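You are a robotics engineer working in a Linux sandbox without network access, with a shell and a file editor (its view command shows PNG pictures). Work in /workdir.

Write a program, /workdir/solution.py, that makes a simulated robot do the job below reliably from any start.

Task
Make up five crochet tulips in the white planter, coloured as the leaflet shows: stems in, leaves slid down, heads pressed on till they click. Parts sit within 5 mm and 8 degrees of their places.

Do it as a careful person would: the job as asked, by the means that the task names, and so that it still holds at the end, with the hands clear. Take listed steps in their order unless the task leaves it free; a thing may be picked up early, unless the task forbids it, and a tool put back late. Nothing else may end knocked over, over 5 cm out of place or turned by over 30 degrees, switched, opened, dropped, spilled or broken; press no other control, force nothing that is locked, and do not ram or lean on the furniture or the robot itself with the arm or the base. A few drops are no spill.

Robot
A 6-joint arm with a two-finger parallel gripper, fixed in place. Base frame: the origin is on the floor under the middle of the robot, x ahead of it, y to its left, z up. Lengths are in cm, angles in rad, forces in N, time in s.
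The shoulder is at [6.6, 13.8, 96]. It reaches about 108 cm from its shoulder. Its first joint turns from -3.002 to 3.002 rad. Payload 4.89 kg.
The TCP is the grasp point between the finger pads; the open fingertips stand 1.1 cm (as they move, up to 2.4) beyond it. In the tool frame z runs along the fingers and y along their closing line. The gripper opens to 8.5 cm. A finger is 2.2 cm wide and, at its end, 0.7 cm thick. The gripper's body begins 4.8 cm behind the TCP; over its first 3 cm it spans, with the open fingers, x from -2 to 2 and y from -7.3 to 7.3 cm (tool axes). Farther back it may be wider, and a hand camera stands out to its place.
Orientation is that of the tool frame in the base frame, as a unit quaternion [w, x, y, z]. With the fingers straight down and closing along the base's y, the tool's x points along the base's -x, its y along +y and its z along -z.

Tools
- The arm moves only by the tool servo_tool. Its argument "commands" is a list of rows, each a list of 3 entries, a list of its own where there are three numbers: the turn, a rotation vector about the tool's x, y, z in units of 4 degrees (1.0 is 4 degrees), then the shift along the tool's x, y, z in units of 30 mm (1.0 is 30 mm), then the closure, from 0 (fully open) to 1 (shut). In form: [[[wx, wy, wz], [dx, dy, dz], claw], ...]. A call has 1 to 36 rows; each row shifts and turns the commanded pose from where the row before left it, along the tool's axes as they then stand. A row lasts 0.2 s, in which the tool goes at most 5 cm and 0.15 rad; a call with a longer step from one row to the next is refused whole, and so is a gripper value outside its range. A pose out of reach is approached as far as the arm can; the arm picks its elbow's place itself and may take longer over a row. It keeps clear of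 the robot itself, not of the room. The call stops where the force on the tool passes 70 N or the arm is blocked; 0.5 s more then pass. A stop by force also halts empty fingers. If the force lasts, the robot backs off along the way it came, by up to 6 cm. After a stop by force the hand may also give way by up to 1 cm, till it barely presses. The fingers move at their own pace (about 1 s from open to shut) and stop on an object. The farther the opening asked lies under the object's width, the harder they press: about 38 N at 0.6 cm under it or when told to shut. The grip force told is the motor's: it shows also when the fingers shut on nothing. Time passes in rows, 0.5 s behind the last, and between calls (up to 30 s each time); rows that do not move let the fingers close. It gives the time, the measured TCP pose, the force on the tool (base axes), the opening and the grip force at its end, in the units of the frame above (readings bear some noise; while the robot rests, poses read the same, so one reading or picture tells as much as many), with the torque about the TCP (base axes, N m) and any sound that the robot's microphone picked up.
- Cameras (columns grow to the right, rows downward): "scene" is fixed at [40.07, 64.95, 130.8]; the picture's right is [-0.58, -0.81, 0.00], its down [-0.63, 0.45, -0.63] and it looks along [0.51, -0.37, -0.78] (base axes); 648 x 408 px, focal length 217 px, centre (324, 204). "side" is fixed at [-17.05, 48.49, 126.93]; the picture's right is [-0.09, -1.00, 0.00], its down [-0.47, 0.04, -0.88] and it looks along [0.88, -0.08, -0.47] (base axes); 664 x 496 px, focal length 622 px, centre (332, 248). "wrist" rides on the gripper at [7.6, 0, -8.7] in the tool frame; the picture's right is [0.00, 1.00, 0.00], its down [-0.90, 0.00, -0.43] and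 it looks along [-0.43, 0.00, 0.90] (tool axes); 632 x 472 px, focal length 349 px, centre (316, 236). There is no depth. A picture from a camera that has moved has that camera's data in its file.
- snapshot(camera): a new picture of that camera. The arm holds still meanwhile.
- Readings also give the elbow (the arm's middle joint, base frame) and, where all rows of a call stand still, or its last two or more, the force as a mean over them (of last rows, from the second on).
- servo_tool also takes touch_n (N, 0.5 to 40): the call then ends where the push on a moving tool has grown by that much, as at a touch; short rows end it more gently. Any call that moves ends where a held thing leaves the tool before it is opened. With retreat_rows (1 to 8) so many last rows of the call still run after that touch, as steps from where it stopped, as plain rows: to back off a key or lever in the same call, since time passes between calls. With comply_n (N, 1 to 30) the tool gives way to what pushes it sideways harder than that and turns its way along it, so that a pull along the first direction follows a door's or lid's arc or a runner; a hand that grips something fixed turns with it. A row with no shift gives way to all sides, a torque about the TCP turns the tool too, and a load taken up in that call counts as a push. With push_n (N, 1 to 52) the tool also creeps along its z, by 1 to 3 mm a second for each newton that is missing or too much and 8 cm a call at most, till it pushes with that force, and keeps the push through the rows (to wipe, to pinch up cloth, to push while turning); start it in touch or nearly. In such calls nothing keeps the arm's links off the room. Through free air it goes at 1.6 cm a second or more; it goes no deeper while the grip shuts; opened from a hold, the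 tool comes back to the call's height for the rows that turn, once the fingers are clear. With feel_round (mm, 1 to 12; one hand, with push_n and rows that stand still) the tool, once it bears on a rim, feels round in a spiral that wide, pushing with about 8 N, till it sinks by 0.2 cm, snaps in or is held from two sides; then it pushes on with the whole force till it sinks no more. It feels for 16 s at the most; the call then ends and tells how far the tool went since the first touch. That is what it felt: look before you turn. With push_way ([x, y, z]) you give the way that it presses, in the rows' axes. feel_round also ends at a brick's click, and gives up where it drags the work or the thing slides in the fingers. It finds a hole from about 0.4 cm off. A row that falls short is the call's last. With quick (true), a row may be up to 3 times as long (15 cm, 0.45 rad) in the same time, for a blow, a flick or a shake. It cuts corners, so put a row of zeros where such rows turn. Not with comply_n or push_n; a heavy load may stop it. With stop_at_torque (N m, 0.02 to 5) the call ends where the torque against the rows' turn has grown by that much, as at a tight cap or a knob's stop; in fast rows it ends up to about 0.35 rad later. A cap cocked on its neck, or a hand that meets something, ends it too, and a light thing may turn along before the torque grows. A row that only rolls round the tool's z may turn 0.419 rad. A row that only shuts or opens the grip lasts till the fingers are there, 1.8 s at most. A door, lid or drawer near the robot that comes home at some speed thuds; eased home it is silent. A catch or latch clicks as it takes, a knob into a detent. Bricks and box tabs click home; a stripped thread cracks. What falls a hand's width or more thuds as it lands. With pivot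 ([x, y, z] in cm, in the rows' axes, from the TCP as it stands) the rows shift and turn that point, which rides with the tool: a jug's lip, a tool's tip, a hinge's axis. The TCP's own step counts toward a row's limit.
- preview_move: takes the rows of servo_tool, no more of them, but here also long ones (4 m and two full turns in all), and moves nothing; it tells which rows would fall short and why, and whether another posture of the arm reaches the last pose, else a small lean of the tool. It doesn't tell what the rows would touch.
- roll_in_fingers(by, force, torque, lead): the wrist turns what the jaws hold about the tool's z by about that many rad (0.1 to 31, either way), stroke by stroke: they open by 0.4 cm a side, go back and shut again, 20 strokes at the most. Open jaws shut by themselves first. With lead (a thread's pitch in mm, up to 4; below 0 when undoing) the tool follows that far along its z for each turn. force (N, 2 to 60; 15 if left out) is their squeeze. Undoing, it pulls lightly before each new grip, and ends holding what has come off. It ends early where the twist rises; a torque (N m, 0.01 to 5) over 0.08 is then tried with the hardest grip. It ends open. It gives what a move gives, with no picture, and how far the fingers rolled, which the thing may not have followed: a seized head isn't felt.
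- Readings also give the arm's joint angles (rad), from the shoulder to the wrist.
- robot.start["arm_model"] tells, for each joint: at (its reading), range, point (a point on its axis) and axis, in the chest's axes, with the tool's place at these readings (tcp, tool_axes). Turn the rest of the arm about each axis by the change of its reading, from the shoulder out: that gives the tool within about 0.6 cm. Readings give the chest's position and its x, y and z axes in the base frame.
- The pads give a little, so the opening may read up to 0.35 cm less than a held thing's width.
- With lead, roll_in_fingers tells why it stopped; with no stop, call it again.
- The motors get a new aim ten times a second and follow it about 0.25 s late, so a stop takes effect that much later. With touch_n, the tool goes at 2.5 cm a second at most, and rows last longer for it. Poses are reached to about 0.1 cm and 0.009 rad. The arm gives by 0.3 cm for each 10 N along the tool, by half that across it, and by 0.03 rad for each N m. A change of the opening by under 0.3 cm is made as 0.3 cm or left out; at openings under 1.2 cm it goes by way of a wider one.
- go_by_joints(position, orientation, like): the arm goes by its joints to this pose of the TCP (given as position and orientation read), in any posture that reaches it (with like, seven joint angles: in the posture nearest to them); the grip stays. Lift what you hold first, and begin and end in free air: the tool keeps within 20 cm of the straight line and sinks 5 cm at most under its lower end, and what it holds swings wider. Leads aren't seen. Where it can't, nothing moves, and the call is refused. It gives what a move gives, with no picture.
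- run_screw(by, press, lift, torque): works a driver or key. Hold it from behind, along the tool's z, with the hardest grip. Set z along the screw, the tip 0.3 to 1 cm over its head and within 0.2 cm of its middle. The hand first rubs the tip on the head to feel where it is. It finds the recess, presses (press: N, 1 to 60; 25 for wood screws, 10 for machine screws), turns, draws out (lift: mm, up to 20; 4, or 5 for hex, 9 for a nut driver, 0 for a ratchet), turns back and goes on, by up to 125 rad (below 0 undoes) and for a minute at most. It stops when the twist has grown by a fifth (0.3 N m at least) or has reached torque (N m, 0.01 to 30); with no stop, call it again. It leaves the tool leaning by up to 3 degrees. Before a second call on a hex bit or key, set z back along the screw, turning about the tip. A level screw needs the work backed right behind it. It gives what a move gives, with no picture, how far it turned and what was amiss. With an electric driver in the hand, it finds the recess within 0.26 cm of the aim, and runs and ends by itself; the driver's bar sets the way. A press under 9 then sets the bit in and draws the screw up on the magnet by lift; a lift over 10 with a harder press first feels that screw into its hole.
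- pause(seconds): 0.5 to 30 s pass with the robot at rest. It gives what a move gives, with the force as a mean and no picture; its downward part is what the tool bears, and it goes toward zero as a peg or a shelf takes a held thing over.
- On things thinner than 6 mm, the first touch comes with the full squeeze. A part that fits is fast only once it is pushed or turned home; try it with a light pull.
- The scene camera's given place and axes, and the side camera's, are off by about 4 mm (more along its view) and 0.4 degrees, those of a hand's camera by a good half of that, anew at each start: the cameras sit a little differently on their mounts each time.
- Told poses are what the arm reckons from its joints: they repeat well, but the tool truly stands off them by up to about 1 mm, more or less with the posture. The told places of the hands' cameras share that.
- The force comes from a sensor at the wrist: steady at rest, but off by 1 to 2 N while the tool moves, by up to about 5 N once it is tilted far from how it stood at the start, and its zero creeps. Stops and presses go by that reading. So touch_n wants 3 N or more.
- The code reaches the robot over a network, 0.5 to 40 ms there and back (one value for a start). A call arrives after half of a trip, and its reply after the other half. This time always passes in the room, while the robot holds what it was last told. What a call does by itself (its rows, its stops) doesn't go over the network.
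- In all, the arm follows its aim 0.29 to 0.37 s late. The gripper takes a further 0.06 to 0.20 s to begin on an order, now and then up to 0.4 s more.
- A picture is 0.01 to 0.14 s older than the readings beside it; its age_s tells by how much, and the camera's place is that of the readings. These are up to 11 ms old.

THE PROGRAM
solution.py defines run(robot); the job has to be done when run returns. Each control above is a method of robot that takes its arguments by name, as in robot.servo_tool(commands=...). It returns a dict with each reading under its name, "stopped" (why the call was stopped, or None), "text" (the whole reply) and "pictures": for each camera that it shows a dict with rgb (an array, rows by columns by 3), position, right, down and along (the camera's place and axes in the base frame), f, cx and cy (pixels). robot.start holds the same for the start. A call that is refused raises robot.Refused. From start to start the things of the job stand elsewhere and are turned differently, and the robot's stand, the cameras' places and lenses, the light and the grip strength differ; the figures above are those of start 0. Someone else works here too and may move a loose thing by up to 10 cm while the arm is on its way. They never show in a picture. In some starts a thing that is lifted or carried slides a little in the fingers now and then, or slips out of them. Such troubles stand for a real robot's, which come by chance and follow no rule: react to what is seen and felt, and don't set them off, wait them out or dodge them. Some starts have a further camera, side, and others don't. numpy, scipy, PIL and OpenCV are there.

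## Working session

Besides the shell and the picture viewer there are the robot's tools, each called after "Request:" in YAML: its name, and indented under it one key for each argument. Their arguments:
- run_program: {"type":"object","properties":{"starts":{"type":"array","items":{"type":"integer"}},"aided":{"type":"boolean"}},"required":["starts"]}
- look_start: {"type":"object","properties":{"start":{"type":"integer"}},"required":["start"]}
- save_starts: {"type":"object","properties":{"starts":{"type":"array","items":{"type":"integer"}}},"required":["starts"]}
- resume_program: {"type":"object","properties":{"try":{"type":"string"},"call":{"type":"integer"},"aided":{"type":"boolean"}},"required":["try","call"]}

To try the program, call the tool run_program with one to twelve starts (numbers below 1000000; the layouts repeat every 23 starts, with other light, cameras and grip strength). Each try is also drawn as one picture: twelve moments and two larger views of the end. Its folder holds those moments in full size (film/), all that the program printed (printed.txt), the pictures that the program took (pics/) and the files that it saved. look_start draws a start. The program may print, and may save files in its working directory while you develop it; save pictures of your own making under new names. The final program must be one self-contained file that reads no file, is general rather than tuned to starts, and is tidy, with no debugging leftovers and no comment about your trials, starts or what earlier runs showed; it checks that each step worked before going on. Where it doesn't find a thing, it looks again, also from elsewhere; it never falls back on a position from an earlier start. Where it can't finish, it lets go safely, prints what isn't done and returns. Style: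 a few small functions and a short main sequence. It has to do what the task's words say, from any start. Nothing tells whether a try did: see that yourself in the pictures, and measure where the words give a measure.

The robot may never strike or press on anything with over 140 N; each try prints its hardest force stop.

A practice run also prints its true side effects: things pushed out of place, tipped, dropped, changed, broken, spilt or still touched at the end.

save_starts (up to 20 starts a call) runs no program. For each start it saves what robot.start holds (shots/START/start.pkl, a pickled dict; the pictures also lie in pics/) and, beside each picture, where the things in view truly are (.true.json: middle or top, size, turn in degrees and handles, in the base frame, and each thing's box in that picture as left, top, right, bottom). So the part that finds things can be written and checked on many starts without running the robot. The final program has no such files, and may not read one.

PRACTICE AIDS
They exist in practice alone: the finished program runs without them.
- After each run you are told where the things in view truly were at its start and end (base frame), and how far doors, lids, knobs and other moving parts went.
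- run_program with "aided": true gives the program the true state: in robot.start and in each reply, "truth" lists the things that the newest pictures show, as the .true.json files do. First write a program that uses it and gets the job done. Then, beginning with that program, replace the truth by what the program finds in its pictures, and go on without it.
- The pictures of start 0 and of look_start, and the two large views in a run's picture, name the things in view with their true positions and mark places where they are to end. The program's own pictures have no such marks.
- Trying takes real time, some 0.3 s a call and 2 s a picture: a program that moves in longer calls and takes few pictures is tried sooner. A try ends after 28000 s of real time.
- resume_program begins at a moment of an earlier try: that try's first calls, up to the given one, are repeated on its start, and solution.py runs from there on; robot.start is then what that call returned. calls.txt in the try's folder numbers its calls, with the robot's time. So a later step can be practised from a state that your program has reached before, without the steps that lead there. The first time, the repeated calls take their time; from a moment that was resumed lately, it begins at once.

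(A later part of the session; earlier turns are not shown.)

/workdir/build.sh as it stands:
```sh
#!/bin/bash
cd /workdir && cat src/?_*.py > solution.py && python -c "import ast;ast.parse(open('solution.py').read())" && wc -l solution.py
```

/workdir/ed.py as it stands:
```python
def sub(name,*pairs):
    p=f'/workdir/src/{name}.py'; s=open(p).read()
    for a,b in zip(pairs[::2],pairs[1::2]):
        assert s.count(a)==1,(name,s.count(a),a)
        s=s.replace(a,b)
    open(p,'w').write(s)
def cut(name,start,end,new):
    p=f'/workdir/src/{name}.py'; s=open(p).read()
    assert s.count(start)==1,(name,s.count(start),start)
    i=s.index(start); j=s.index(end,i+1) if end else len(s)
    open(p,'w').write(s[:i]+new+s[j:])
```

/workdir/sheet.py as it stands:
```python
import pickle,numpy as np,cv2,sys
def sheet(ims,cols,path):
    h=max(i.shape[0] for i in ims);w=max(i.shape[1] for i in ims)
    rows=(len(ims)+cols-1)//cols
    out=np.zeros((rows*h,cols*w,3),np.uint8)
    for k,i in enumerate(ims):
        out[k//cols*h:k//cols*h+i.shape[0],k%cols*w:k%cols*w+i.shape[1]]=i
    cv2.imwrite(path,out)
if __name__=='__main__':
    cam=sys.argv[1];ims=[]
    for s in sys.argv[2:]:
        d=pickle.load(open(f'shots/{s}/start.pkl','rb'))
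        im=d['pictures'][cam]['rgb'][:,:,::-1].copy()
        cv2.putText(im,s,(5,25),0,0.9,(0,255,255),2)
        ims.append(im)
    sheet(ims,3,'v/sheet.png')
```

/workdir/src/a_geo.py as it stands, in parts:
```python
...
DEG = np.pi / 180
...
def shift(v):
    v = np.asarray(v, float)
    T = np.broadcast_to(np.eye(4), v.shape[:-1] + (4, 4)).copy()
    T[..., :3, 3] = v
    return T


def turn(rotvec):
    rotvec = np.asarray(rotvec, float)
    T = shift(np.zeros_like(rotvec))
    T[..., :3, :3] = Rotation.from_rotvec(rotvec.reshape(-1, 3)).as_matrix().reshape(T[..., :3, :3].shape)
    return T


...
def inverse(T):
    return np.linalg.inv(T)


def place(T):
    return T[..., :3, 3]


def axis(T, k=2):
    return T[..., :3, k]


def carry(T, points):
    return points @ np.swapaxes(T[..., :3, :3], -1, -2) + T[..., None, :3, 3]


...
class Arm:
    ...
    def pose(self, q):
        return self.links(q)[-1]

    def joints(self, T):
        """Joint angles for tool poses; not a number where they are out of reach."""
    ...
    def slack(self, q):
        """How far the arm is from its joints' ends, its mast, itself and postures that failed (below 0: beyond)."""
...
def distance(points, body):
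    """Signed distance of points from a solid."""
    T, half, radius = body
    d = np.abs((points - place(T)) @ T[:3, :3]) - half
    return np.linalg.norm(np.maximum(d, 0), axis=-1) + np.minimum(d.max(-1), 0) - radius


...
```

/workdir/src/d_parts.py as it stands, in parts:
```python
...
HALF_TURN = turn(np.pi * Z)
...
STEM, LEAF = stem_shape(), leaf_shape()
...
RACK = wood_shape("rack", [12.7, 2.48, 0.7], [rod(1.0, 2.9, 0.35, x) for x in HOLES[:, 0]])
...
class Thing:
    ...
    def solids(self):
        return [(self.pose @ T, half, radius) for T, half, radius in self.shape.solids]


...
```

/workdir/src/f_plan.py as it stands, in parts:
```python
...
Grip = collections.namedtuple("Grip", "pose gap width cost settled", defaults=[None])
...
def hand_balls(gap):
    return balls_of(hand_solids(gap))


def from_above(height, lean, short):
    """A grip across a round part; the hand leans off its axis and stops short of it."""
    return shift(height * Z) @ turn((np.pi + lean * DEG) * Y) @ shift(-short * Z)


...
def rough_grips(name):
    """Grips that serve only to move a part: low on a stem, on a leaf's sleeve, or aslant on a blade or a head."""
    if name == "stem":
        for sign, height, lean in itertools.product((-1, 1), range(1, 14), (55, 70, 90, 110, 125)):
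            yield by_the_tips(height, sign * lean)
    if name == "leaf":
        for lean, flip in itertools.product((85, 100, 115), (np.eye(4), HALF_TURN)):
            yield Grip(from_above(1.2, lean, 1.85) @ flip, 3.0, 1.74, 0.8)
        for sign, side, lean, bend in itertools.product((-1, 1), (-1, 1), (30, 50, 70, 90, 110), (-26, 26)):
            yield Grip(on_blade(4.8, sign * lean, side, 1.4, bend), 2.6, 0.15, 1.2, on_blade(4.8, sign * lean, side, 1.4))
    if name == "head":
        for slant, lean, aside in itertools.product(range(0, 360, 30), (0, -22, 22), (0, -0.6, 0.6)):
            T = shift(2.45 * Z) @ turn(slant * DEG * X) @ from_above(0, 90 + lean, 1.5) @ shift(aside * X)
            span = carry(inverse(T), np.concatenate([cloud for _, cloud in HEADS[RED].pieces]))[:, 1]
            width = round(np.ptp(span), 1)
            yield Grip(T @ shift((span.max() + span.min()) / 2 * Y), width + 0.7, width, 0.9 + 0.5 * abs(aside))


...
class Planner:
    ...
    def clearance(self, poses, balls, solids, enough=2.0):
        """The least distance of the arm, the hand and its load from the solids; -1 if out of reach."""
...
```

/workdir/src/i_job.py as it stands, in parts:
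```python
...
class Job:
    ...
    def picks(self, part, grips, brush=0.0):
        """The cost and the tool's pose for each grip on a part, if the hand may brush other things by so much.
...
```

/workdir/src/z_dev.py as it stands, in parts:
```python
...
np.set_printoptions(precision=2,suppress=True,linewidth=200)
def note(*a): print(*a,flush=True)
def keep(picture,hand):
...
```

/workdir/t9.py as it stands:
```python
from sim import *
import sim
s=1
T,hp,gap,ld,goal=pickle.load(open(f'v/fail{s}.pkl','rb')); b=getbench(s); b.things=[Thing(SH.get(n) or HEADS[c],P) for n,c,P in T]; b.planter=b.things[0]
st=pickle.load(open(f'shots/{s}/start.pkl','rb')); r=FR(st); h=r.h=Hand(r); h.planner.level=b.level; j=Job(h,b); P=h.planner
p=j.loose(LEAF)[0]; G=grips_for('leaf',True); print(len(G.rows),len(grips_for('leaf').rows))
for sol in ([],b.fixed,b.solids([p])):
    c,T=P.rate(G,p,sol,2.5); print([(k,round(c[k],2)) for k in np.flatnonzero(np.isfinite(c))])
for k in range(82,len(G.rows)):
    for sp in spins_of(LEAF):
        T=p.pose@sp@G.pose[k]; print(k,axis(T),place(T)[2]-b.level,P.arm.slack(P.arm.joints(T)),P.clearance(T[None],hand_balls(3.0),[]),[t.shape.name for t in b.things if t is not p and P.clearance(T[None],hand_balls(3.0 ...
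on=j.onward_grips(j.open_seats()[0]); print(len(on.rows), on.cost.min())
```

```bash
cd /workdir && export OMP_NUM_THREADS=1 OPENBLAS_NUM_THREADS=1 && ./build.sh && (python sim.py 1 0 2 3 4 5 6 7 8 9 10 > v/sa.txt & python sim.py 18 11 12 13 14 15 16 17 19 20 22 > v/sb.txt; wait; cat v/sa.txt v/sb.txt)
```

```text
1654 solution.py
1 [14s] SHIFT-head(1.22) SHIFT-leaf(1.08) s4 s3 s2 s1 s0 l4 l3 l2 l1 !!! no grip gets a leaf to its place ['step'] 
    at [  8.03 -10.84   0.91] up [0.57 0.76 0.31] x [-0.25 -0.2   0.95] reach 88 free 0 fixed 0 all 0 of 82
0 [23s] SHIFT-head(1.98R) s4 s3 s2 s1 s0 l4 l3 l2 l1 l0(0|0.6,1.4)^2 h2 h3 h1 h4 h0
2 [16s] SHIFT-leaf(1.71) s4 s3 s2 s1 s0 l4 l3 l2 l1 l0(-20|0.6,0.9) h2 h3 h1 h4 h0
3 [16s] s4 s3 s2 s1 s0 l4 l3 l2 l1 l0(-40|1.1,1.1) h2 h3 SHIFT-head(1.7) h1 h4 SHIFT-head(2.35) h0
4 [25s] SHIFT-head(1.95) s4 s3 s2 s1 s0 l4 l3 l2 l1 l0 h2 h3 SHIFT-head(1.65) h1 h0 SHIFT-head(2.01) h4
5 [12s] s4 s3 s2 s1 s0 l4(30|0.5,1.1) l3 l2 l1(-20|0.6,1.2) l0(0|1.4,1.6)^5 h2 h3(45|1.3,0.9) h1(-75|1.7,0.5) h4(45|1.0,0.9) h0
6 [17s] SHIFT-head(1.78R) s4 s3 s2 s1 s0 l4 l3 l2(-30|0.6,1.1) l1(-20|0.7,1.0) l0(45|1.4,1.1) h2 h3 h1 h4(-60|0.9,0.7) h0(-75|1.7,0.5)
7 [20s] SHIFT-head(1.83) SHIFT-head(1.78) SHIFT-head(1.43) s4 s3 s2 s1 s0 l4 l3 l2 l1 l0 h2 h3 h1 h4 h0
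8 [15s] s4 s3 s2 s1 s0 l4 l3 l2 l1 l0 h2 h3 h1 h4 h0
9 [17s] s4 s3 s2 s1 s0 l4 l3 l2 l1 l0(40|0.5,1.2) h2(-45|2.0,0.3) h3 h1(60|1.4,0.4) h0 SHIFT-head(2.31) h4
10 [17s] s4 s3 s2 s1 s0 l4 l3 l2 l1 l0(45|1.1,1.1) h2 h3 SHIFT-head(2.02) h1 h4(-60|0.8,0.7) h0
18 [23s] SHIFT-head(2.18R) s4 s3 s2 s1 s0 l4 l3 l2(20|0.7,0.9) l1(20|3.6,0.9) SHIFT-leaf(5.56R) l0(45|1.6,1.1) h2 h3 h1 h4 h0
11 [20s] SHIFT-head(2.31R) s4 s3 s2 s1 s0 l4 l3 l2 l1 l0(0|0.3,1.4)^2 h2 h3 SHIFT-head(2.83) h1 h4 h0
12 [16s] s4 s3 s2 s1 s0 l4 l3 l2 l1 l0(0|1.4,1.6)^5 h2 h3 SHIFT-head(1.74) h1 h4(-60|0.5,1.8) SHIFT-head(2.17) h0
13 [16s] SHIFT-leaf(2.8) s4 s3 s2 s1 s0 l4 l3 l2 l1 l0(0|0.3,1.4)^2 h2 h3(-60|2.3,1.8) h1(-75|1.0,0.5) h4 h0
14 [16s] SHIFT-head(1.82R) s4 s3 s2 s1 s0 l4 l3 l2 l1 l0 h2 h3 h1 h4 h0
15 [15s] s4 s3 s2 s1 s0 l4 l3 l2 l1(30|0.5,1.1) l0(45|1.5,1.1) h2 h3 h1 h0 SHIFT-head(2.08) h4
16 [19s] SHIFT-leaf(2.47R) SHIFT-leaf(1.08) s4 s3 s2 s1 s0 l4 l3 l2 l1(20|0.6,0.9) l0(70|1.3,2.2)^7 h2 h3 h1 h4 h0
17 [17s] s4 s3 s2 s1 s0 l4 l3 l2 l1 l0 SHIFT-head(2.34) h2 h3 h1 h4 h0
19 [19s] SHIFT-head(2.18R) s4 s3 s2 s1 s0 l4 l3 l2 l1 l0 h2 h3 h1 h4(-60|0.5,1.8) SHIFT-head(1.57) h0
20 [19s] SHIFT-head(2.4R) SHIFT-leaf(2.7) s4 s3 s2 s1 s0 l4 l3 l2 l1 l0 h2(75|0.9,0.6) h3 h1 h4(-60|0.5,1.8) SHIFT-head(1.8) h0
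22 [21s] SHIFT-head(1.53) SHIFT-leaf(2.28R) SHIFT-leaf(2.92) s4 s3 s2 s1 s0 l4 l3 l2 l1 l0(45|1.5,1.1) h2 h3 h1 h4 SHIFT-head(2.4) h0
```

```bash
cd /workdir && export OMP_NUM_THREADS=1 OPENBLAS_NUM_THREADS=1 && python - <<'E'
exec(open('t9.py').read().split('for k in range(82')[0])
for k in range(88,len(G.rows)):
    T=p.pose@G.pose[k]; L=inverse(b.planter.pose)@T
    if axis(T)[2]<-0.3: print(k,axis(L),axis(L,0),P.arm.joints(T),P.arm.slack(P.arm.joints(T)),P.clearance(T[None],hand_balls(2.6),[]),[t.shape.name for t in b.things if t is not p and P.clearance(T[None],hand_balls(2.6),t.solids)[0]<0.08][:3])
c,T=j.picks(p,G); print([(k,round(c[k],2)) for k in np.flatnonzero(np.isfinite(c))])
E
```

```text
124 82
[(np.int64(82), np.float64(0.57)), (np.int64(83), np.float64(0.62)), (np.int64(84), np.float64(0.95)), (np.int64(85), np.float64(0.98)), (np.int64(86), np.float64(2.16)), (np.int64(87), np.float64(2.16))]
[(np.int64(82), np.float64(0.57)), (np.int64(83), np.float64(0.62)), (np.int64(84), np.float64(0.95)), (np.int64(85), np.float64(0.98)), (np.int64(86), np.float64(2.16)), (np.int64(87), np.float64(2.16))]
[]
89 [-0.5  -0.01 -0.86] [-0.45  0.86  0.25] [-1.11   nan   nan   nan  1.36  1.43] -1.0 [-1.] ['planter', 'block', 'rack']
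91 [-0.6   0.26 -0.76] [-0.16  0.89  0.43] [-1.18   nan   nan   nan  1.08  1.51] -1.0 [-1.] ['planter', 'block', 'rack']
93 [-0.6   0.53 -0.6 ] [0.15 0.81 0.57] [-1.25   nan   nan   nan  0.8   1.58] -1.0 [-1.] ['planter', 'block', 'rack']
95 [-0.51  0.76 -0.41] [0.44 0.64 0.63] [-1.3    nan   nan   nan  0.52  1.69] -1.0 [-1.] ['planter', 'block', 'rack']
98 [-0.5  -0.01 -0.86] [ 0.45 -0.86 -0.25] [-1.11   nan   nan   nan  1.36 -1.71] -1.0 [-1.] ['planter', 'block', 'rack']
100 [-0.6   0.26 -0.76] [ 0.16 -0.89 -0.43] [-1.18   nan   nan   nan  1.08 -1.64] -1.0 [-1.] ['planter', 'block', 'rack']
102 [-0.6   0.53 -0.6 ] [-0.15 -0.81 -0.57] [-1.25   nan   nan   nan  0.8  -1.56] -1.0 [-1.] ['planter', 'block', 'rack']
104 [-0.51  0.76 -0.41] [-0.44 -0.64 -0.63] [-1.3    nan   nan   nan  0.52 -1.45] -1.0 [-1.] ['planter', 'block', 'rack']
107 [ 0.2  -0.57 -0.8 ] [-0.9   0.22 -0.38] [-0.89   nan   nan   nan  2.18  1.11] -1.0 [-1.] ['planter', 'block', 'rack']
109 [ 0.47 -0.59 -0.65] [-0.84 -0.09 -0.53] [-0.83   nan   nan   nan  2.43  0.88] -1.0 [-1.] ['planter', 'block', 'rack']
111 [ 0.72 -0.52 -0.47] [-0.68 -0.38 -0.62] [-0.8   1.37  0.64  2.33  2.63  0.42] -0.1443882418249941 [-1.] ['planter', 'block', 'rack']
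116 [ 0.2  -0.57 -0.8 ] [ 0.9  -0.22  0.38] [-0.89   nan   nan   nan  2.18 -2.03] -1.0 [-1.] ['planter', 'block', 'rack']
118 [ 0.47 -0.59 -0.65] [0.84 0.09 0.53] [-0.83   nan   nan   nan  2.43 -2.27] -1.0 [-1.] ['planter', 'block', 'rack']
120 [ 0.72 -0.52 -0.47] [0.68 0.38 0.62] [-0.8   1.37  0.64  2.33  2.63 -2.72] 0.0234925781986106 [2.] ['planter', 'stem', 'stem']
[]
```

```bash
cd /workdir && export OMP_NUM_THREADS=1 OPENBLAS_NUM_THREADS=1 && python - <<'E'
exec(open('t9.py').read().split('for sol in')[0])
rack=[t for t in b.things if t.shape is RACK]
print([ (place(inverse(b.planter.pose)@t.pose),axis(inverse(b.planter.pose)@t.pose,0)) for t in rack], carry(inverse(min(rack,key=lambda t:np.linalg.norm(t.middle-p.middle)).pose),np.array([place(p.pose),p.middle])))
cen,rad=hand_balls(2.4)
for hgt,lean,roll,short,flip in itertools.product((0.6,1.2,1.7),(70,85,100,115),(-30,-15,0,15,30),(1.85,2.15),(0,1)):
    g=turn(roll*DEG*Z)@from_above(hgt,lean,short)@(HALF_TURN if flip else np.eye(4))
    own=min((distance(carry(g@shift(-np.outer(np.linspace(0,9,10),Z)),cen),body)-rad).min() for body in LEAF.solids)
    T=p.pose@g; c=P.clearance(T[None],hand_balls(2.4),b.solids([p]))[0]
    if c>-0.45 and own>-0.1: print(hgt,lean,roll,short,flip,round(own,2),round(c,2))
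E
```

```text
124 82
[(array([-16.82, -12.39,   0.02]), array([1.  , 0.05, 0.  ])), (array([ 12.06, -13.68,   0.01]), array([1.  , 0.03, 0.  ]))] [[-3.94  2.97  0.9 ]
 [-3.11  4.    1.33]]
0.6 85 -15 2.15 0 0.36 -0.39
0.6 85 -15 2.15 1 0.36 -0.31
1.2 70 0 2.15 0 0.11 -0.28
1.2 70 0 2.15 1 0.11 -0.28
1.2 85 -15 1.85 1 -0.04 -0.4
1.2 85 -15 2.15 1 -0.03 -0.12
1.2 100 -15 2.15 0 0.18 -0.31
1.2 100 -15 2.15 1 0.18 -0.31
1.7 70 0 1.85 0 0.1 -0.23
1.7 70 0 1.85 1 0.1 -0.23
1.7 70 0 2.15 0 0.1 -0.08
1.7 70 0 2.15 1 0.1 -0.08
1.7 85 0 1.85 0 0.11 -0.18
1.7 85 0 1.85 1 0.11 -0.18
1.7 85 0 2.15 0 0.1 -0.21
1.7 85 0 2.15 1 0.1 -0.21
1.7 100 0 1.85 0 0.14 -0.23
1.7 100 0 1.85 1 0.14 -0.23
1.7 100 0 2.15 0 0.14 -0.18
1.7 100 0 2.15 1 0.14 -0.18
1.7 115 -15 1.85 0 -0.06 -0.18
1.7 115 -15 1.85 1 -0.06 -0.18
1.7 115 -15 2.15 0 -0.05 -0.19
1.7 115 -15 2.15 1 -0.05 -0.19
1.7 115 0 1.85 0 0.26 -0.27
1.7 115 0 1.85 1 0.26 -0.27
1.7 115 0 2.15 0 0.26 -0.32
1.7 115 0 2.15 1 0.26 -0.32
1.7 115 15 1.85 0 -0.06 -0.41
1.7 115 15 1.85 1 -0.06 -0.41
```

```bash
cd /workdir && export OMP_NUM_THREADS=1 OPENBLAS_NUM_THREADS=1 && python - <<'E'
from ed import *
sub('f_plan','''        for lean, flip in itertools.product((85, 100, 115), (np.eye(4), HALF_TURN)):
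            yield Grip(from_above(1.2, lean, 1.85) @ flip, 3.0, 1.74, 0.8)
''','''        for height, lean, short, flip in itertools.product((1.2, 1.7), (70, 85, 100, 115), (1.85, 2.1), (np.eye(4), HALF_TURN)):
            yield Grip(from_above(height, lean, short) @ flip, 2.4, 1.74, short - 1.0)
''')
E
python sim.py 1 16 & python sim.py 18 22; wait; ./build.sh
```

```text
1 [19s] SHIFT-head(1.22) SHIFT-leaf(1.08) s4 s3 s2 s1 s0 l4 l3 l2 l1 SHIFT-leaf(7.21R0.3) l0(-20|0.6,0.9) h2 h3 h1 h4(-60|0.6,1.8) h0
18 [24s] SHIFT-head(2.18R) s4 s3 s2 s1 s0 l4 l3 l2(20|0.7,0.9) l1(20|3.6,0.9) SHIFT-leaf(5.56R) l0(45|1.6,1.1) h2 h3 h1 h4 h0
16 [19s] SHIFT-leaf(2.21R) SHIFT-leaf(1.08) s4 s3 s2 s1 s0 l4 l3 l2 l1(20|0.6,0.9) l0(70|1.3,2.2)^7 h2 h3 h1 h4 h0
22 [21s] SHIFT-head(1.53) SHIFT-leaf(2.28R) SHIFT-leaf(2.92) s4 s3 s2 s1 s0 l4 l3 l2 l1 l0(45|1.5,1.1) h2 h3 h1 h4 SHIFT-head(2.4) h0
1654 solution.py
```

```bash
cd /workdir && python - <<'E'
from ed import *
sub('z_dev',"def note(*a): print(*a,flush=True)","""import builtins as _b
def note(*a):
    with open('notes.txt','a') as f: _b.print(*a,file=f)
def print(*a): _b.print(*a,flush=True); note('PRINT',*a)""")
E
sed -i 's/^PAL=/from builtins import print\ndef note(*a): print(*a)\nPAL=/' dev.py; ./build.sh
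```

```text
1657 solution.py
```

Request:
run_program:
  starts: [1,2,21,18,16,0]

```text
start 1: the program ran to its end; ended at 854 s after 453 calls; force stops 0; side effects: none; picture: runs/018_start1/film.png
truly, at the start (base frame, cm): white planter middle [69.5, -60.5, 76.7], turned -90.0 degrees; tulip stem middle [65.6, -32.8, 81.5], turned 177.0 degrees; leaf pair middle [55.4, -62.2, 79.5], turned 2.0 degrees; tulip stem middle [65.3, -38.0, 81.5], turned 177.0 degrees; leaf pair middle [61.9, -71.0, 76.1], turned -51.0 degrees; tulip stem middle [70.8, -33.1, 81.5], turned 177.0 degrees; leaf pair middle [57.8, -84.1, 79.5], turned -74.0 degrees; tulip stem middle [70.5, -38.3, 81.5], turned 177.0 degrees; leaf pair middle [51.0, -83.3, 78.1], turned 140.0 degrees; tulip stem middle [75.8, -36.0, 81.5], turned 177.0 degrees; leaf pair middle [67.3, -83.4, 78.1], turned 56.0 degrees; pink tulip head middle [53.3, -26.8, 75.8], turned 163.0 degrees; yellow tulip head middle [62.6, -25.2, 75.8], turned 115.0 degrees; red tulip head middle [77.3, -58.1, 75.8], turned 7.0 degrees; yellow tulip head middle [56.6, -47.1, 77.2], turned 154.0 degrees; pink tulip head middle [51.4, -35.5, 75.8], turned 126.0 degrees
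truly, at the end (base frame, cm): white planter middle [69.6, -60.5, 76.7], turned -90.0 degrees; tulip stem middle [69.6, -55.3, 82.7], turned 166.0 degrees; leaf pair middle [69.5, -71.0, 83.3], turned -3.0 degrees; tulip stem middle [69.6, -50.1, 82.7], turned -135.0 degrees; leaf pair middle [69.5, -50.1, 83.3], turned -2.0 degrees; tulip stem middle [69.6, -65.7, 82.7], turned 46.0 degrees; leaf pair middle [69.5, -55.3, 83.3], turned -2.0 degrees; tulip stem middle [69.6, -70.9, 82.7], turned -101.0 degrees; leaf pair middle [69.5, -65.7, 83.3], turned 178.0 degrees; tulip stem middle [69.6, -60.5, 82.7], turned 45.0 degrees; leaf pair middle [69.6, -60.5, 83.3], turned 180.0 degrees; pink tulip head middle [69.6, -50.1, 91.1], turned 134.0 degrees; yellow tulip head middle [69.6, -65.7, 91.1], turned 79.0 degrees; red tulip head middle [69.5, -60.5, 91.1], turned 141.0 degrees; yellow tulip head middle [69.5, -55.3, 91.1], turned 135.0 degrees; pink tulip head middle [69.5, -70.9, 91.1], turned 69.0 degrees

start 2: the program ran to its end; ended at 560 s after 286 calls; force stops 0; side effects: tu leaf0 is still touched; picture: runs/018_start2/film.png
truly, at the start (base frame, cm): white planter middle [49.5, -70.5, 76.7], turned -90.0 degrees; tulip stem middle [48.6, -46.2, 81.5], turned 178.0 degrees; leaf pair middle [34.6, -97.8, 78.1], turned 72.0 degrees; tulip stem middle [48.5, -51.4, 81.5], turned 178.0 degrees; leaf pair middle [57.5, -67.7, 78.1], turned 71.0 degrees; tulip stem middle [53.8, -46.3, 81.5], turned 178.0 degrees; leaf pair middle [37.4, -84.8, 79.5], turned 3.0 degrees; tulip stem middle [53.7, -51.5, 81.5], turned 178.0 degrees; leaf pair middle [41.8, -75.5, 78.1], turned 107.0 degrees; tulip stem middle [59.0, -49.1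, 81.5], turned 178.0 degrees; leaf pair middle [51.7, -88.0, 78.1], turned -1.0 degrees; pink tulip head middle [31.1, -48.0, 75.8], turned 138.0 degrees; yellow tulip head middle [38.3, -61.9, 77.2], turned 11.0 degrees; red tulip head middle [34.7, -37.4, 75.8], turned -153.0 degrees; yellow tulip head middle [31.8, -56.6, 75.9], turned 178.0 degrees; pink tulip head middle [43.3, -39.8, 75.8], turned -21.0 degrees
truly, at the end (base frame, cm): white planter middle [45.4, -76.1, 78.6], turned -154.0 degrees; tulip stem middle [40.5, -76.7, 84.7], turned -48.0 degrees; leaf pair middle [42.2, -66.0, 92.6], turned -63.0 degrees; tulip stem middle [45.2, -74.4, 84.3], turned 137.0 degrees; leaf pair middle [60.7, -71.9, 76.2], turned 64.0 degrees; tulip stem middle [35.8, -79.0, 85.1], turned 105.0 degrees; leaf pair middle [35.8, -78.7, 85.8], turned -94.0 degrees; tulip stem middle [44.4, -67.9, 89.9], turned -132.0 degrees; leaf pair middle [45.0, -74.2, 85.0], turned -104.0 degrees; tulip stem middle [54.4, -69.9, 83.6], turned 99.0 degrees; leaf pair middle [40.5, -76.4, 85.3], turned -93.0 degrees; pink tulip head middle [31.1, -48.0, 75.8], turned 138.0 degrees; yellow tulip head middle [38.3, -61.9, 77.2], turned 11.0 degrees; red tulip head middle [34.7, -37.4, 75.8], turned -153.0 degrees; yellow tulip head middle [31.8, -56.6, 75.9], turned 178.0 degrees; pink tulip head middle [43.3, -39.8, 75.8], turned -21.0 degrees
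Looking again: the arm was held up
Looking again: the arm was held up
Looking again: the arm was held up
Looking again: the arm was held up
Looking again: the arm was held up
Looking again: the arm was held up
Looking again: the arm was held up
Not done: the leaf of tulip 1.
Not done: the leaf of tulip 2.
Not done: the head of tulip 3.
Not done: the head of tulip 2.
Not done: the head of tulip 4.
Not done: the head of tulip 1.
Not done: the head of tulip 5.

start 21: the program ran to its end; ended at 1295 s after 632 calls; force stops 0; side effects: none; picture: runs/018_start21/film.png
truly, at the start (base frame, cm): white planter middle [22.8, -71.3, 76.7], turned -134.0 degrees; tulip stem middle [39.0, -54.3, 81.5], turned 144.0 degrees; leaf pair middle [35.3, -73.6, 78.1], turned 31.0 degrees; tulip stem middle [35.9, -58.5, 81.5], turned 144.0 degrees; leaf pair middle [23.4, -84.6, 78.1], turned -134.0 degrees; tulip stem middle [43.2, -57.4, 81.5], turned 144.0 degrees; leaf pair middle [7.8, -85.9, 78.1], turned 44.0 degrees; tulip stem middle [40.1, -61.6, 81.5], turned 144.0 degrees; leaf pair middle [-0.3, -74.4, 78.1], turned -6.0 degrees; tulip stem middle [45.9, -62.5, 81.5], turned 144.0 degrees; leaf pair middle [-8.5, -80.8, 78.1], turned 73.0 degrees; pink tulip head middle [14.9, -58.9, 75.8], turned -175.0 degrees; yellow tulip head middle [32.5, -81.6, 75.8], turned -83.0 degrees; red tulip head middle [47.1, -49.1, 75.8], turned -116.0 degrees; yellow tulip head middle [43.0, -44.0, 75.8], turned 94.0 degrees; pink tulip head middle [27.5, -43.7, 75.8], turned -77.0 degrees
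truly, at the end (base frame, cm): white planter middle [23.0, -71.3, 76.7], turned -134.0 degrees; tulip stem middle [15.9, -78.8, 82.7], turned 90.0 degrees; leaf pair middle [23.1, -71.2, 83.3], turned 137.0 degrees; tulip stem middle [30.3, -63.8, 82.7], turned 174.0 degrees; leaf pair middle [19.4, -74.9, 83.3], turned 114.0 degrees; tulip stem middle [23.0, -71.2, 82.7], turned -7.0 degrees; leaf pair middle [26.6, -67.5, 83.3], turned -42.0 degrees; tulip stem middle [26.6, -67.6, 82.7], turned -158.0 degrees; leaf pair middle [15.8, -78.7, 83.3], turned 57.0 degrees; tulip stem middle [19.5, -74.8, 82.7], turned -175.0 degrees; leaf pair middle [30.2, -63.7, 83.3], turned -45.0 degrees; pink tulip head middle [14.9, -58.9, 75.8], turned -175.0 degrees; yellow tulip head middle [26.6, -67.6, 91.1], turned 85.0 degrees; red tulip head middle [23.0, -71.2, 91.1], turned 95.0 degrees; yellow tulip head middle [19.6, -74.5, 91.1], turned 178.0 degrees; pink tulip head middle [7.4, -85.3, 76.4], turned -148.0 degrees
Looking again: the head has not stayed where it was put
Looking again: the leaf has not stayed where it was put
Looking again: there is no clear way
Looking again: there is no clear way
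Looking again: there is no clear way
Looking again: there is no clear way
Looking again: there is no clear way
Not done: the leaf of tulip 4.
Not done: the leaf of tulip 5.
Not done: the head of tulip 4.
Not done: the head of tulip 1.
Not done: the head of tulip 5.

start 18: the program ran to its end; ended at 849 s after 449 calls; force stops 0; side effects: none; picture: runs/018_start18/film.png
truly, at the start (base frame, cm): white planter middle [64.5, -60.5, 76.7], turned -90.0 degrees; tulip stem middle [61.4, -36.3, 81.5], turned 178.0 degrees; leaf pair middle [44.5, -63.3, 78.1], turned 65.0 degrees; tulip stem middle [61.2, -41.5, 81.5], turned 178.0 degrees; leaf pair middle [63.0, -80.8, 78.1], turned -162.0 degrees; tulip stem middle [66.6, -36.6, 81.5], turned 178.0 degrees; leaf pair middle [59.9, -77.9, 76.1], turned 81.0 degrees; tulip stem middle [66.3, -41.8, 81.5], turned 178.0 degrees; leaf pair middle [70.6, -59.7, 78.1], turned 90.0 degrees; tulip stem middle [71.7, -39.4, 81.5], turned 178.0 degrees; leaf pair middle [48.1, -80.7, 78.1], turned 30.0 degrees; pink tulip head middle [63.6, -26.9, 75.8], turned 165.0 degrees; yellow tulip head middle [52.5, -54.6, 77.8], turned 180.0 degrees; red tulip head middle [56.8, -41.7, 75.8], turned 10.0 degrees; yellow tulip head middle [54.5, -28.2, 75.8], turned 109.0 degrees; pink tulip head middle [46.5, -49.2, 75.8], turned 59.0 degrees
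truly, at the end (base frame, cm): white planter middle [64.6, -59.4, 76.7], turned -90.0 degrees; tulip stem middle [64.6, -64.7, 82.7], turned 105.0 degrees; leaf pair middle [64.5, -64.6, 83.3], turned 0.0 degrees; tulip stem middle [64.6, -59.4, 82.7], turned -135.0 degrees; leaf pair middle [64.5, -54.2, 83.3], turned -180.0 degrees; tulip stem middle [64.6, -54.2, 82.7], turned 172.0 degrees; leaf pair middle [64.6, -49.0, 83.3], turned 1.0 degrees; tulip stem middle [64.6, -49.1, 82.7], turned -135.0 degrees; leaf pair middle [64.6, -59.4, 83.3], turned 179.0 degrees; tulip stem middle [64.6, -69.9, 82.7], turned 97.0 degrees; leaf pair middle [64.6, -69.8, 83.3], turned 1.0 degrees; pink tulip head middle [64.6, -49.1, 91.1], turned 136.0 degrees; yellow tulip head middle [64.6, -64.6, 91.1], turned -16.0 degrees; red tulip head middle [64.6, -59.5, 91.1], turned 59.0 degrees; yellow tulip head middle [64.6, -54.2, 91.1], turned 135.0 degrees; pink tulip head middle [64.6, -69.9, 91.1], turned 107.0 degrees
Looking again: the planter or its stem is not where it was

start 16: the program ran to its end; ended at 427 s after 229 calls; force stops 0; side effects: none; picture: runs/018_start16/film.png
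truly, at the start (base frame, cm): white planter middle [53.9, -58.2, 76.7], turned 90.0 degrees; tulip stem middle [51.1, -33.2, 81.5], turned 179.0 degrees; leaf pair middle [46.9, -69.2, 76.6], turned 98.0 degrees; tulip stem middle [51.0, -38.4, 81.5], turned 179.0 degrees; leaf pair middle [62.8, -57.4, 78.1], turned -9.0 degrees; tulip stem middle [56.3, -33.3, 81.5], turned 179.0 degrees; leaf pair middle [41.8, -85.3, 76.1], turned -68.0 degrees; tulip stem middle [56.2, -38.5, 81.5], turned 179.0 degrees; leaf pair middle [36.5, -72.4, 78.1], turned -168.0 degrees; tulip stem middle [61.5, -36.0, 81.5], turned 179.0 degrees; leaf pair middle [52.7, -78.3, 78.1], turned -139.0 degrees; pink tulip head middle [46.2, -22.9, 75.8], turned 75.0 degrees; yellow tulip head middle [40.4, -49.5, 77.2], turned -38.0 degrees; red tulip head middle [53.9, -22.3, 75.8], turned -176.0 degrees; yellow tulip head middle [37.8, -43.2, 75.9], turned -161.0 degrees; pink tulip head middle [39.9, -21.4, 75.8], turned -131.0 degrees
truly, at the end (base frame, cm): white planter middle [53.9, -58.2, 76.7], turned 90.0 degrees; tulip stem middle [53.9, -58.2, 82.7], turned -123.0 degrees; leaf pair middle [46.9, -69.2, 76.6], turned 98.0 degrees; tulip stem middle [53.7, -63.6, 82.7], turned 103.0 degrees; leaf pair middle [53.8, -68.5, 83.3], turned 179.0 degrees; tulip stem middle [54.0, -47.9, 82.7], turned -134.0 degrees; leaf pair middle [65.0, -23.1, 76.1], turned -91.0 degrees; tulip stem middle [54.0, -53.0, 82.7], turned 178.0 degrees; leaf pair middle [53.7, -63.5, 83.3], turned 2.0 degrees; tulip stem middle [53.8, -68.5, 82.7], turned 163.0 degrees; leaf pair middle [52.7, -78.3, 78.1], turned -139.0 degrees; pink tulip head middle [46.2, -22.9, 75.8], turned 75.0 degrees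; yellow tulip head middle [40.4, -49.5, 77.2], turned -38.0 degrees; red tulip head middle [53.9, -22.3, 75.8], turned -176.0 degrees; yellow tulip head middle [37.8, -43.2, 75.9], turned -161.0 degrees; pink tulip head middle [39.9, -21.4, 75.8], turned -131.0 degrees
Looking again: the arm was held up
Looking again: the arm was held up
Looking again: the arm was held up
Looking again: the arm was held up
Looking again: the arm was held up
Looking again: the arm was held up
Looking again: the arm was held up
Not done: the leaf of tulip 1.
Not done: the leaf of tulip 2.
Not done: the leaf of tulip 3.
Not done: the head of tulip 3.
Not done: the head of tulip 2.
Not done: the head of tulip 4.
Not done: the head of tulip 1.
Not done: the head of tulip 5.

start 0: the program ran to its end; ended at 759 s after 413 calls; force stops 0; side effects: none; picture: runs/018_start0/film.png
truly, at the start (base frame, cm): white planter middle [67.2, 45.3, 76.7], turned -45.0 degrees; tulip stem middle [47.3, 61.4, 81.5], turned -135.0 degrees; leaf pair middle [72.3, 49.5, 78.1], turned -50.0 degrees; tulip stem middle [51.0, 57.7, 81.5], turned -135.0 degrees; leaf pair middle [60.0, 32.1, 79.5], turned -178.0 degrees; tulip stem middle [51.0, 65.1, 81.5], turned -135.0 degrees; leaf pair middle [80.9, 33.8, 78.1], turned -128.0 degrees; tulip stem middle [54.7, 61.4, 81.5], turned -135.0 degrees; leaf pair middle [83.4, 26.9, 78.1], turned -31.0 degrees; tulip stem middle [56.5, 66.9, 81.5], turned -135.0 degrees; leaf pair middle [80.8, 21.7, 78.1], turned 131.0 degrees; pink tulip head middle [36.7, 60.5, 75.8], turned 78.0 degrees; yellow tulip head middle [55.9, 48.1, 75.8], turned 13.0 degrees; red tulip head middle [45.3, 68.7, 75.8], turned 129.0 degrees; yellow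 tulip head middle [37.8, 49.9, 75.8], turned -100.0 degrees; pink tulip head middle [43.6, 43.1, 75.8], turned 62.0 degrees
truly, at the end (base frame, cm): white planter middle [67.1, 45.3, 76.7], turned -45.0 degrees; tulip stem middle [63.5, 49.0, 82.7], turned 121.0 degrees; leaf pair middle [59.8, 52.6, 83.3], turned -138.0 degrees; tulip stem middle [70.8, 41.5, 82.7], turned 148.0 degrees; leaf pair middle [74.4, 38.0, 83.3], turned -134.0 degrees; tulip stem middle [59.8, 52.6, 82.7], turned 150.0 degrees; leaf pair middle [63.5, 49.0, 83.3], turned -133.0 degrees; tulip stem middle [74.4, 38.0, 82.7], turned -150.0 degrees; leaf pair middle [67.2, 45.3, 83.3], turned -135.0 degrees; tulip stem middle [67.1, 45.4, 82.7], turned 149.0 degrees; leaf pair middle [70.7, 41.6, 83.3], turned 44.0 degrees; pink tulip head middle [59.8, 52.6, 91.1], turned 126.0 degrees; yellow tulip head middle [63.5, 49.0, 91.1], turned 65.0 degrees; red tulip head middle [67.1, 45.4, 91.1], turned -145.0 degrees; yellow tulip head middle [70.8, 41.6, 91.1], turned -118.0 degrees; pink tulip head middle [74.4, 38.0, 91.1], turned -63.0 degrees
```

```bash
cd /workdir && cut -c1-420 runs/018_start2/notes.txt | grep -n -A60 'PLACE leaf 2' | head -60
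```

```text
74:PLACE leaf 2 grip 1 [0.39 0.88 0.08] t 432.1
75- look leaf [ 41.79 -75.58  75.34] [ 0.02 -0.02 -0.01] [ 0.88 53.  ]
76- grasp 0.22 28.2 [-0.03  0.07  0.03] [-1.3, 1.4, -1.3]
77- load [-0.03  0.13  0.11] [ 1.54  0.43 -1.01] [  0.86 133.  ]
78- mouth [-0.05 -0.06  0.02] [ 0.67 36.  ] [0.02 0.02 0.05]
79- peck [0. 0.] [-0.01 -0.01 -2.19] [0.1, -0.6, 0.3] 
80- home [-0.08  0.05 -0.25] [0.7, -1.1, 2.4] 
81- left [-0.13  0.02 -0.06] [-0.15  0.68  0.51] [ 0.86 54.  ]
82-PLACE leaf 1 grip 1 [0.39 0.92 0.08] t 484.1
83- look leaf [ 34.59 -97.83  75.38] [ 0.01  0.02 -0.02] [ 0.89 53.  ]
84- grasp 0.22 28.7 [0.   0.02 0.11] [-1.1, 1.2, -1.1]
85- load [-0.05  0.09  0.03] [ 1.52 -0.36 -0.98] [  0.89 128.  ]
86- mouth [ 0.11 -0.05  0.01] [ 0.68 37.  ] [0.02 0.02 0.05]
87- peck [0. 0.] [ 0.04 -0.09 -2.17] [0.0, 0.6, -1.3] 
88- home [ 0.16 -0.12  3.77] [0.3, 0.9, -1.5] 
89- left [ 0.01 -0.1  -0.02] [ 0.52 -0.17  8.71] [ 0.77 45.  ]
90-MEND leaf 1 1 0.8165466930255593
91- look leaf [ 49.5  -65.4   80.58] [ 0.02 -0.01 -0.01] [ 0.74 54.  ]
92- grasp 0.22 27.8 [ 0.01 -0.06 -0.  ] [0.5, 0.3, -0.6]
93-STOPPED clock: 547.4 | position: [47.38, -67.9, 86.7] | orientation: [-0.095, 0.317, 0.916, 0.225] | wrist_force: [-0.5, -0.6, 2.9] | moment: [-0.07, 0.15, 0.02] | finger_gap: 0.22 | grasp_force: 28.4 | joint angles: [-1.232, 1.333, 0.0, 0.066, 0.923, 1.443, -0.597] | elbow: [20.4, -38.68, 106.01] | out of reach, approached as far as the arm can: row 15 (row 15: joint 3 at its end (1 is at the shoulder); short by 0.3
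94-PRINT Looking again: the arm was held up
95-STOPPED clock: 548.4 | position: [47.38, -67.84, 86.78] | orientation: [-0.095, 0.317, 0.916, 0.226] | wrist_force: [1.2, -0.4, -1.1] | moment: [0.07, 0.14, 0.07] | finger_gap: 0.22 | grasp_force: 28.2 | joint angles: [-1.232, 1.353, 0.0, 0.026, 0.897, 1.442, -0.599] | elbow: [20.4, -38.89, 105.19] | out of reach, approached as far as the arm can: row 1 (row 1: joint 3 at its end (1 is at the shoulder); short by 0.5 
96-PRINT Looking again: the arm was held up
97-STOPPED clock: 549.3 | position: [47.3, -67.91, 87.1] | orientation: [-0.094, 0.317, 0.916, 0.226] | wrist_force: [2.0, -0.2, -1.0] | moment: [0.02, 0.11, 0.07] | finger_gap: 0.22 | grasp_force: 28.4 | joint angles: [-1.234, 1.351, 0.0, 0.021, 0.894, 1.442, -0.599] | elbow: [20.41, -38.89, 105.29] | out of reach, approached as far as the arm can: row 1 (row 1: joint 3 at its end (1 is at the shoulder); short by 0.5 c
98-PRINT Looking again: the arm was held up
99-STOPPED clock: 550.2 | position: [47.27, -67.95, 87.37] | orientation: [-0.092, 0.318, 0.916, 0.225] | wrist_force: [2.5, 0.0, -1.6] | moment: [0.07, 0.1, 0.04] | finger_gap: 0.22 | grasp_force: 28.4 | joint angles: [-1.236, 1.347, 0.0, 0.021, 0.892, 1.44, -0.6] | elbow: [20.29, -38.9, 105.39] | out of reach, approached as far as the arm can: row 1 (row 1: joint 3 at its end (1 is at the shoulder); short by 0.5 cm an
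100-PRINT Looking again: the arm was held up
101-STOPPED clock: 551.4 | position: [47.22, -68.0, 87.71] | orientation: [-0.089, 0.317, 0.917, 0.224] | wrist_force: [2.3, 0.1, -0.8] | moment: [0.09, 0.16, 0.08] | finger_gap: 0.22 | grasp_force: 28.1 | joint angles: [-1.237, 1.314, 0.0, 0.08, 0.925, 1.436, -0.602] | elbow: [20.1, -38.59, 106.81] | out of reach, approached as far as the arm can: row 1 (row 1: joint 3 at its end (1 is at the shoulder); short by 0.5 cm 
102-PRINT Looking again: the arm was held up
103-STOPPED clock: 552.3 | position: [47.19, -68.07, 87.97] | orientation: [-0.087, 0.318, 0.917, 0.223] | wrist_force: [3.1, 0.3, -2.2] | moment: [0.11, 0.14, 0.06] | finger_gap: 0.22 | grasp_force: 28.0 | joint angles: [-1.237, 1.314, 0.0, 0.073, 0.922, 1.436, -0.602] | elbow: [20.1, -38.59, 106.81] | out of reach, approached as far as the arm can: row 1 (row 1: joint 3 at its end (1 is at the shoulder); short by 0.5 c
104-PRINT Looking again: the arm was held up
105-STOPPED clock: 553.2 | position: [47.17, -68.11, 88.25] | orientation: [-0.087, 0.318, 0.917, 0.223] | wrist_force: [3.1, 0.6, -2.7] | moment: [0.17, 0.07, 0.05] | finger_gap: 0.22 | grasp_force: 28.2 | joint angles: [-1.237, 1.337, 0.0, 0.021, 0.892, 1.436, -0.604] | elbow: [20.19, -38.79, 105.9] | out of reach, approached as far as the arm can: row 1 (row 1: joint 3 at its end (1 is at the shoulder); short by 0.5 c
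106-PRINT Looking again: the arm was held up
107-STOPPED clock: 554.8 | position: [47.06, -68.17, 88.63] | orientation: [-0.087, 0.318, 0.918, 0.22] | wrist_force: [1.7, 0.5, -1.7] | moment: [0.19, 0.07, 0.03] | finger_gap: 0.22 | grasp_force: 28.0 | joint angles: [-1.239, 1.314, 0.0, 0.058, 0.911, 1.438, -0.602] | elbow: [20.11, -38.59, 106.8] | out of reach, approached as far as the arm can: row 1 (row 1: joint 3 at its end (1 is at the shoulder); short by 0.5 cm
108-PRINT Not done: the leaf of tulip 1.
109-PRINT Not done: the leaf of tulip 2.
110-PRINT Not done: the head of tulip 3.
111-PRINT Not done: the head of tulip 2.
112-PRINT Not done: the head of tulip 4.
113-PRINT Not done: the head of tulip 1.
114-PRINT Not done: the head of tulip 5.
115-END 559.6
```

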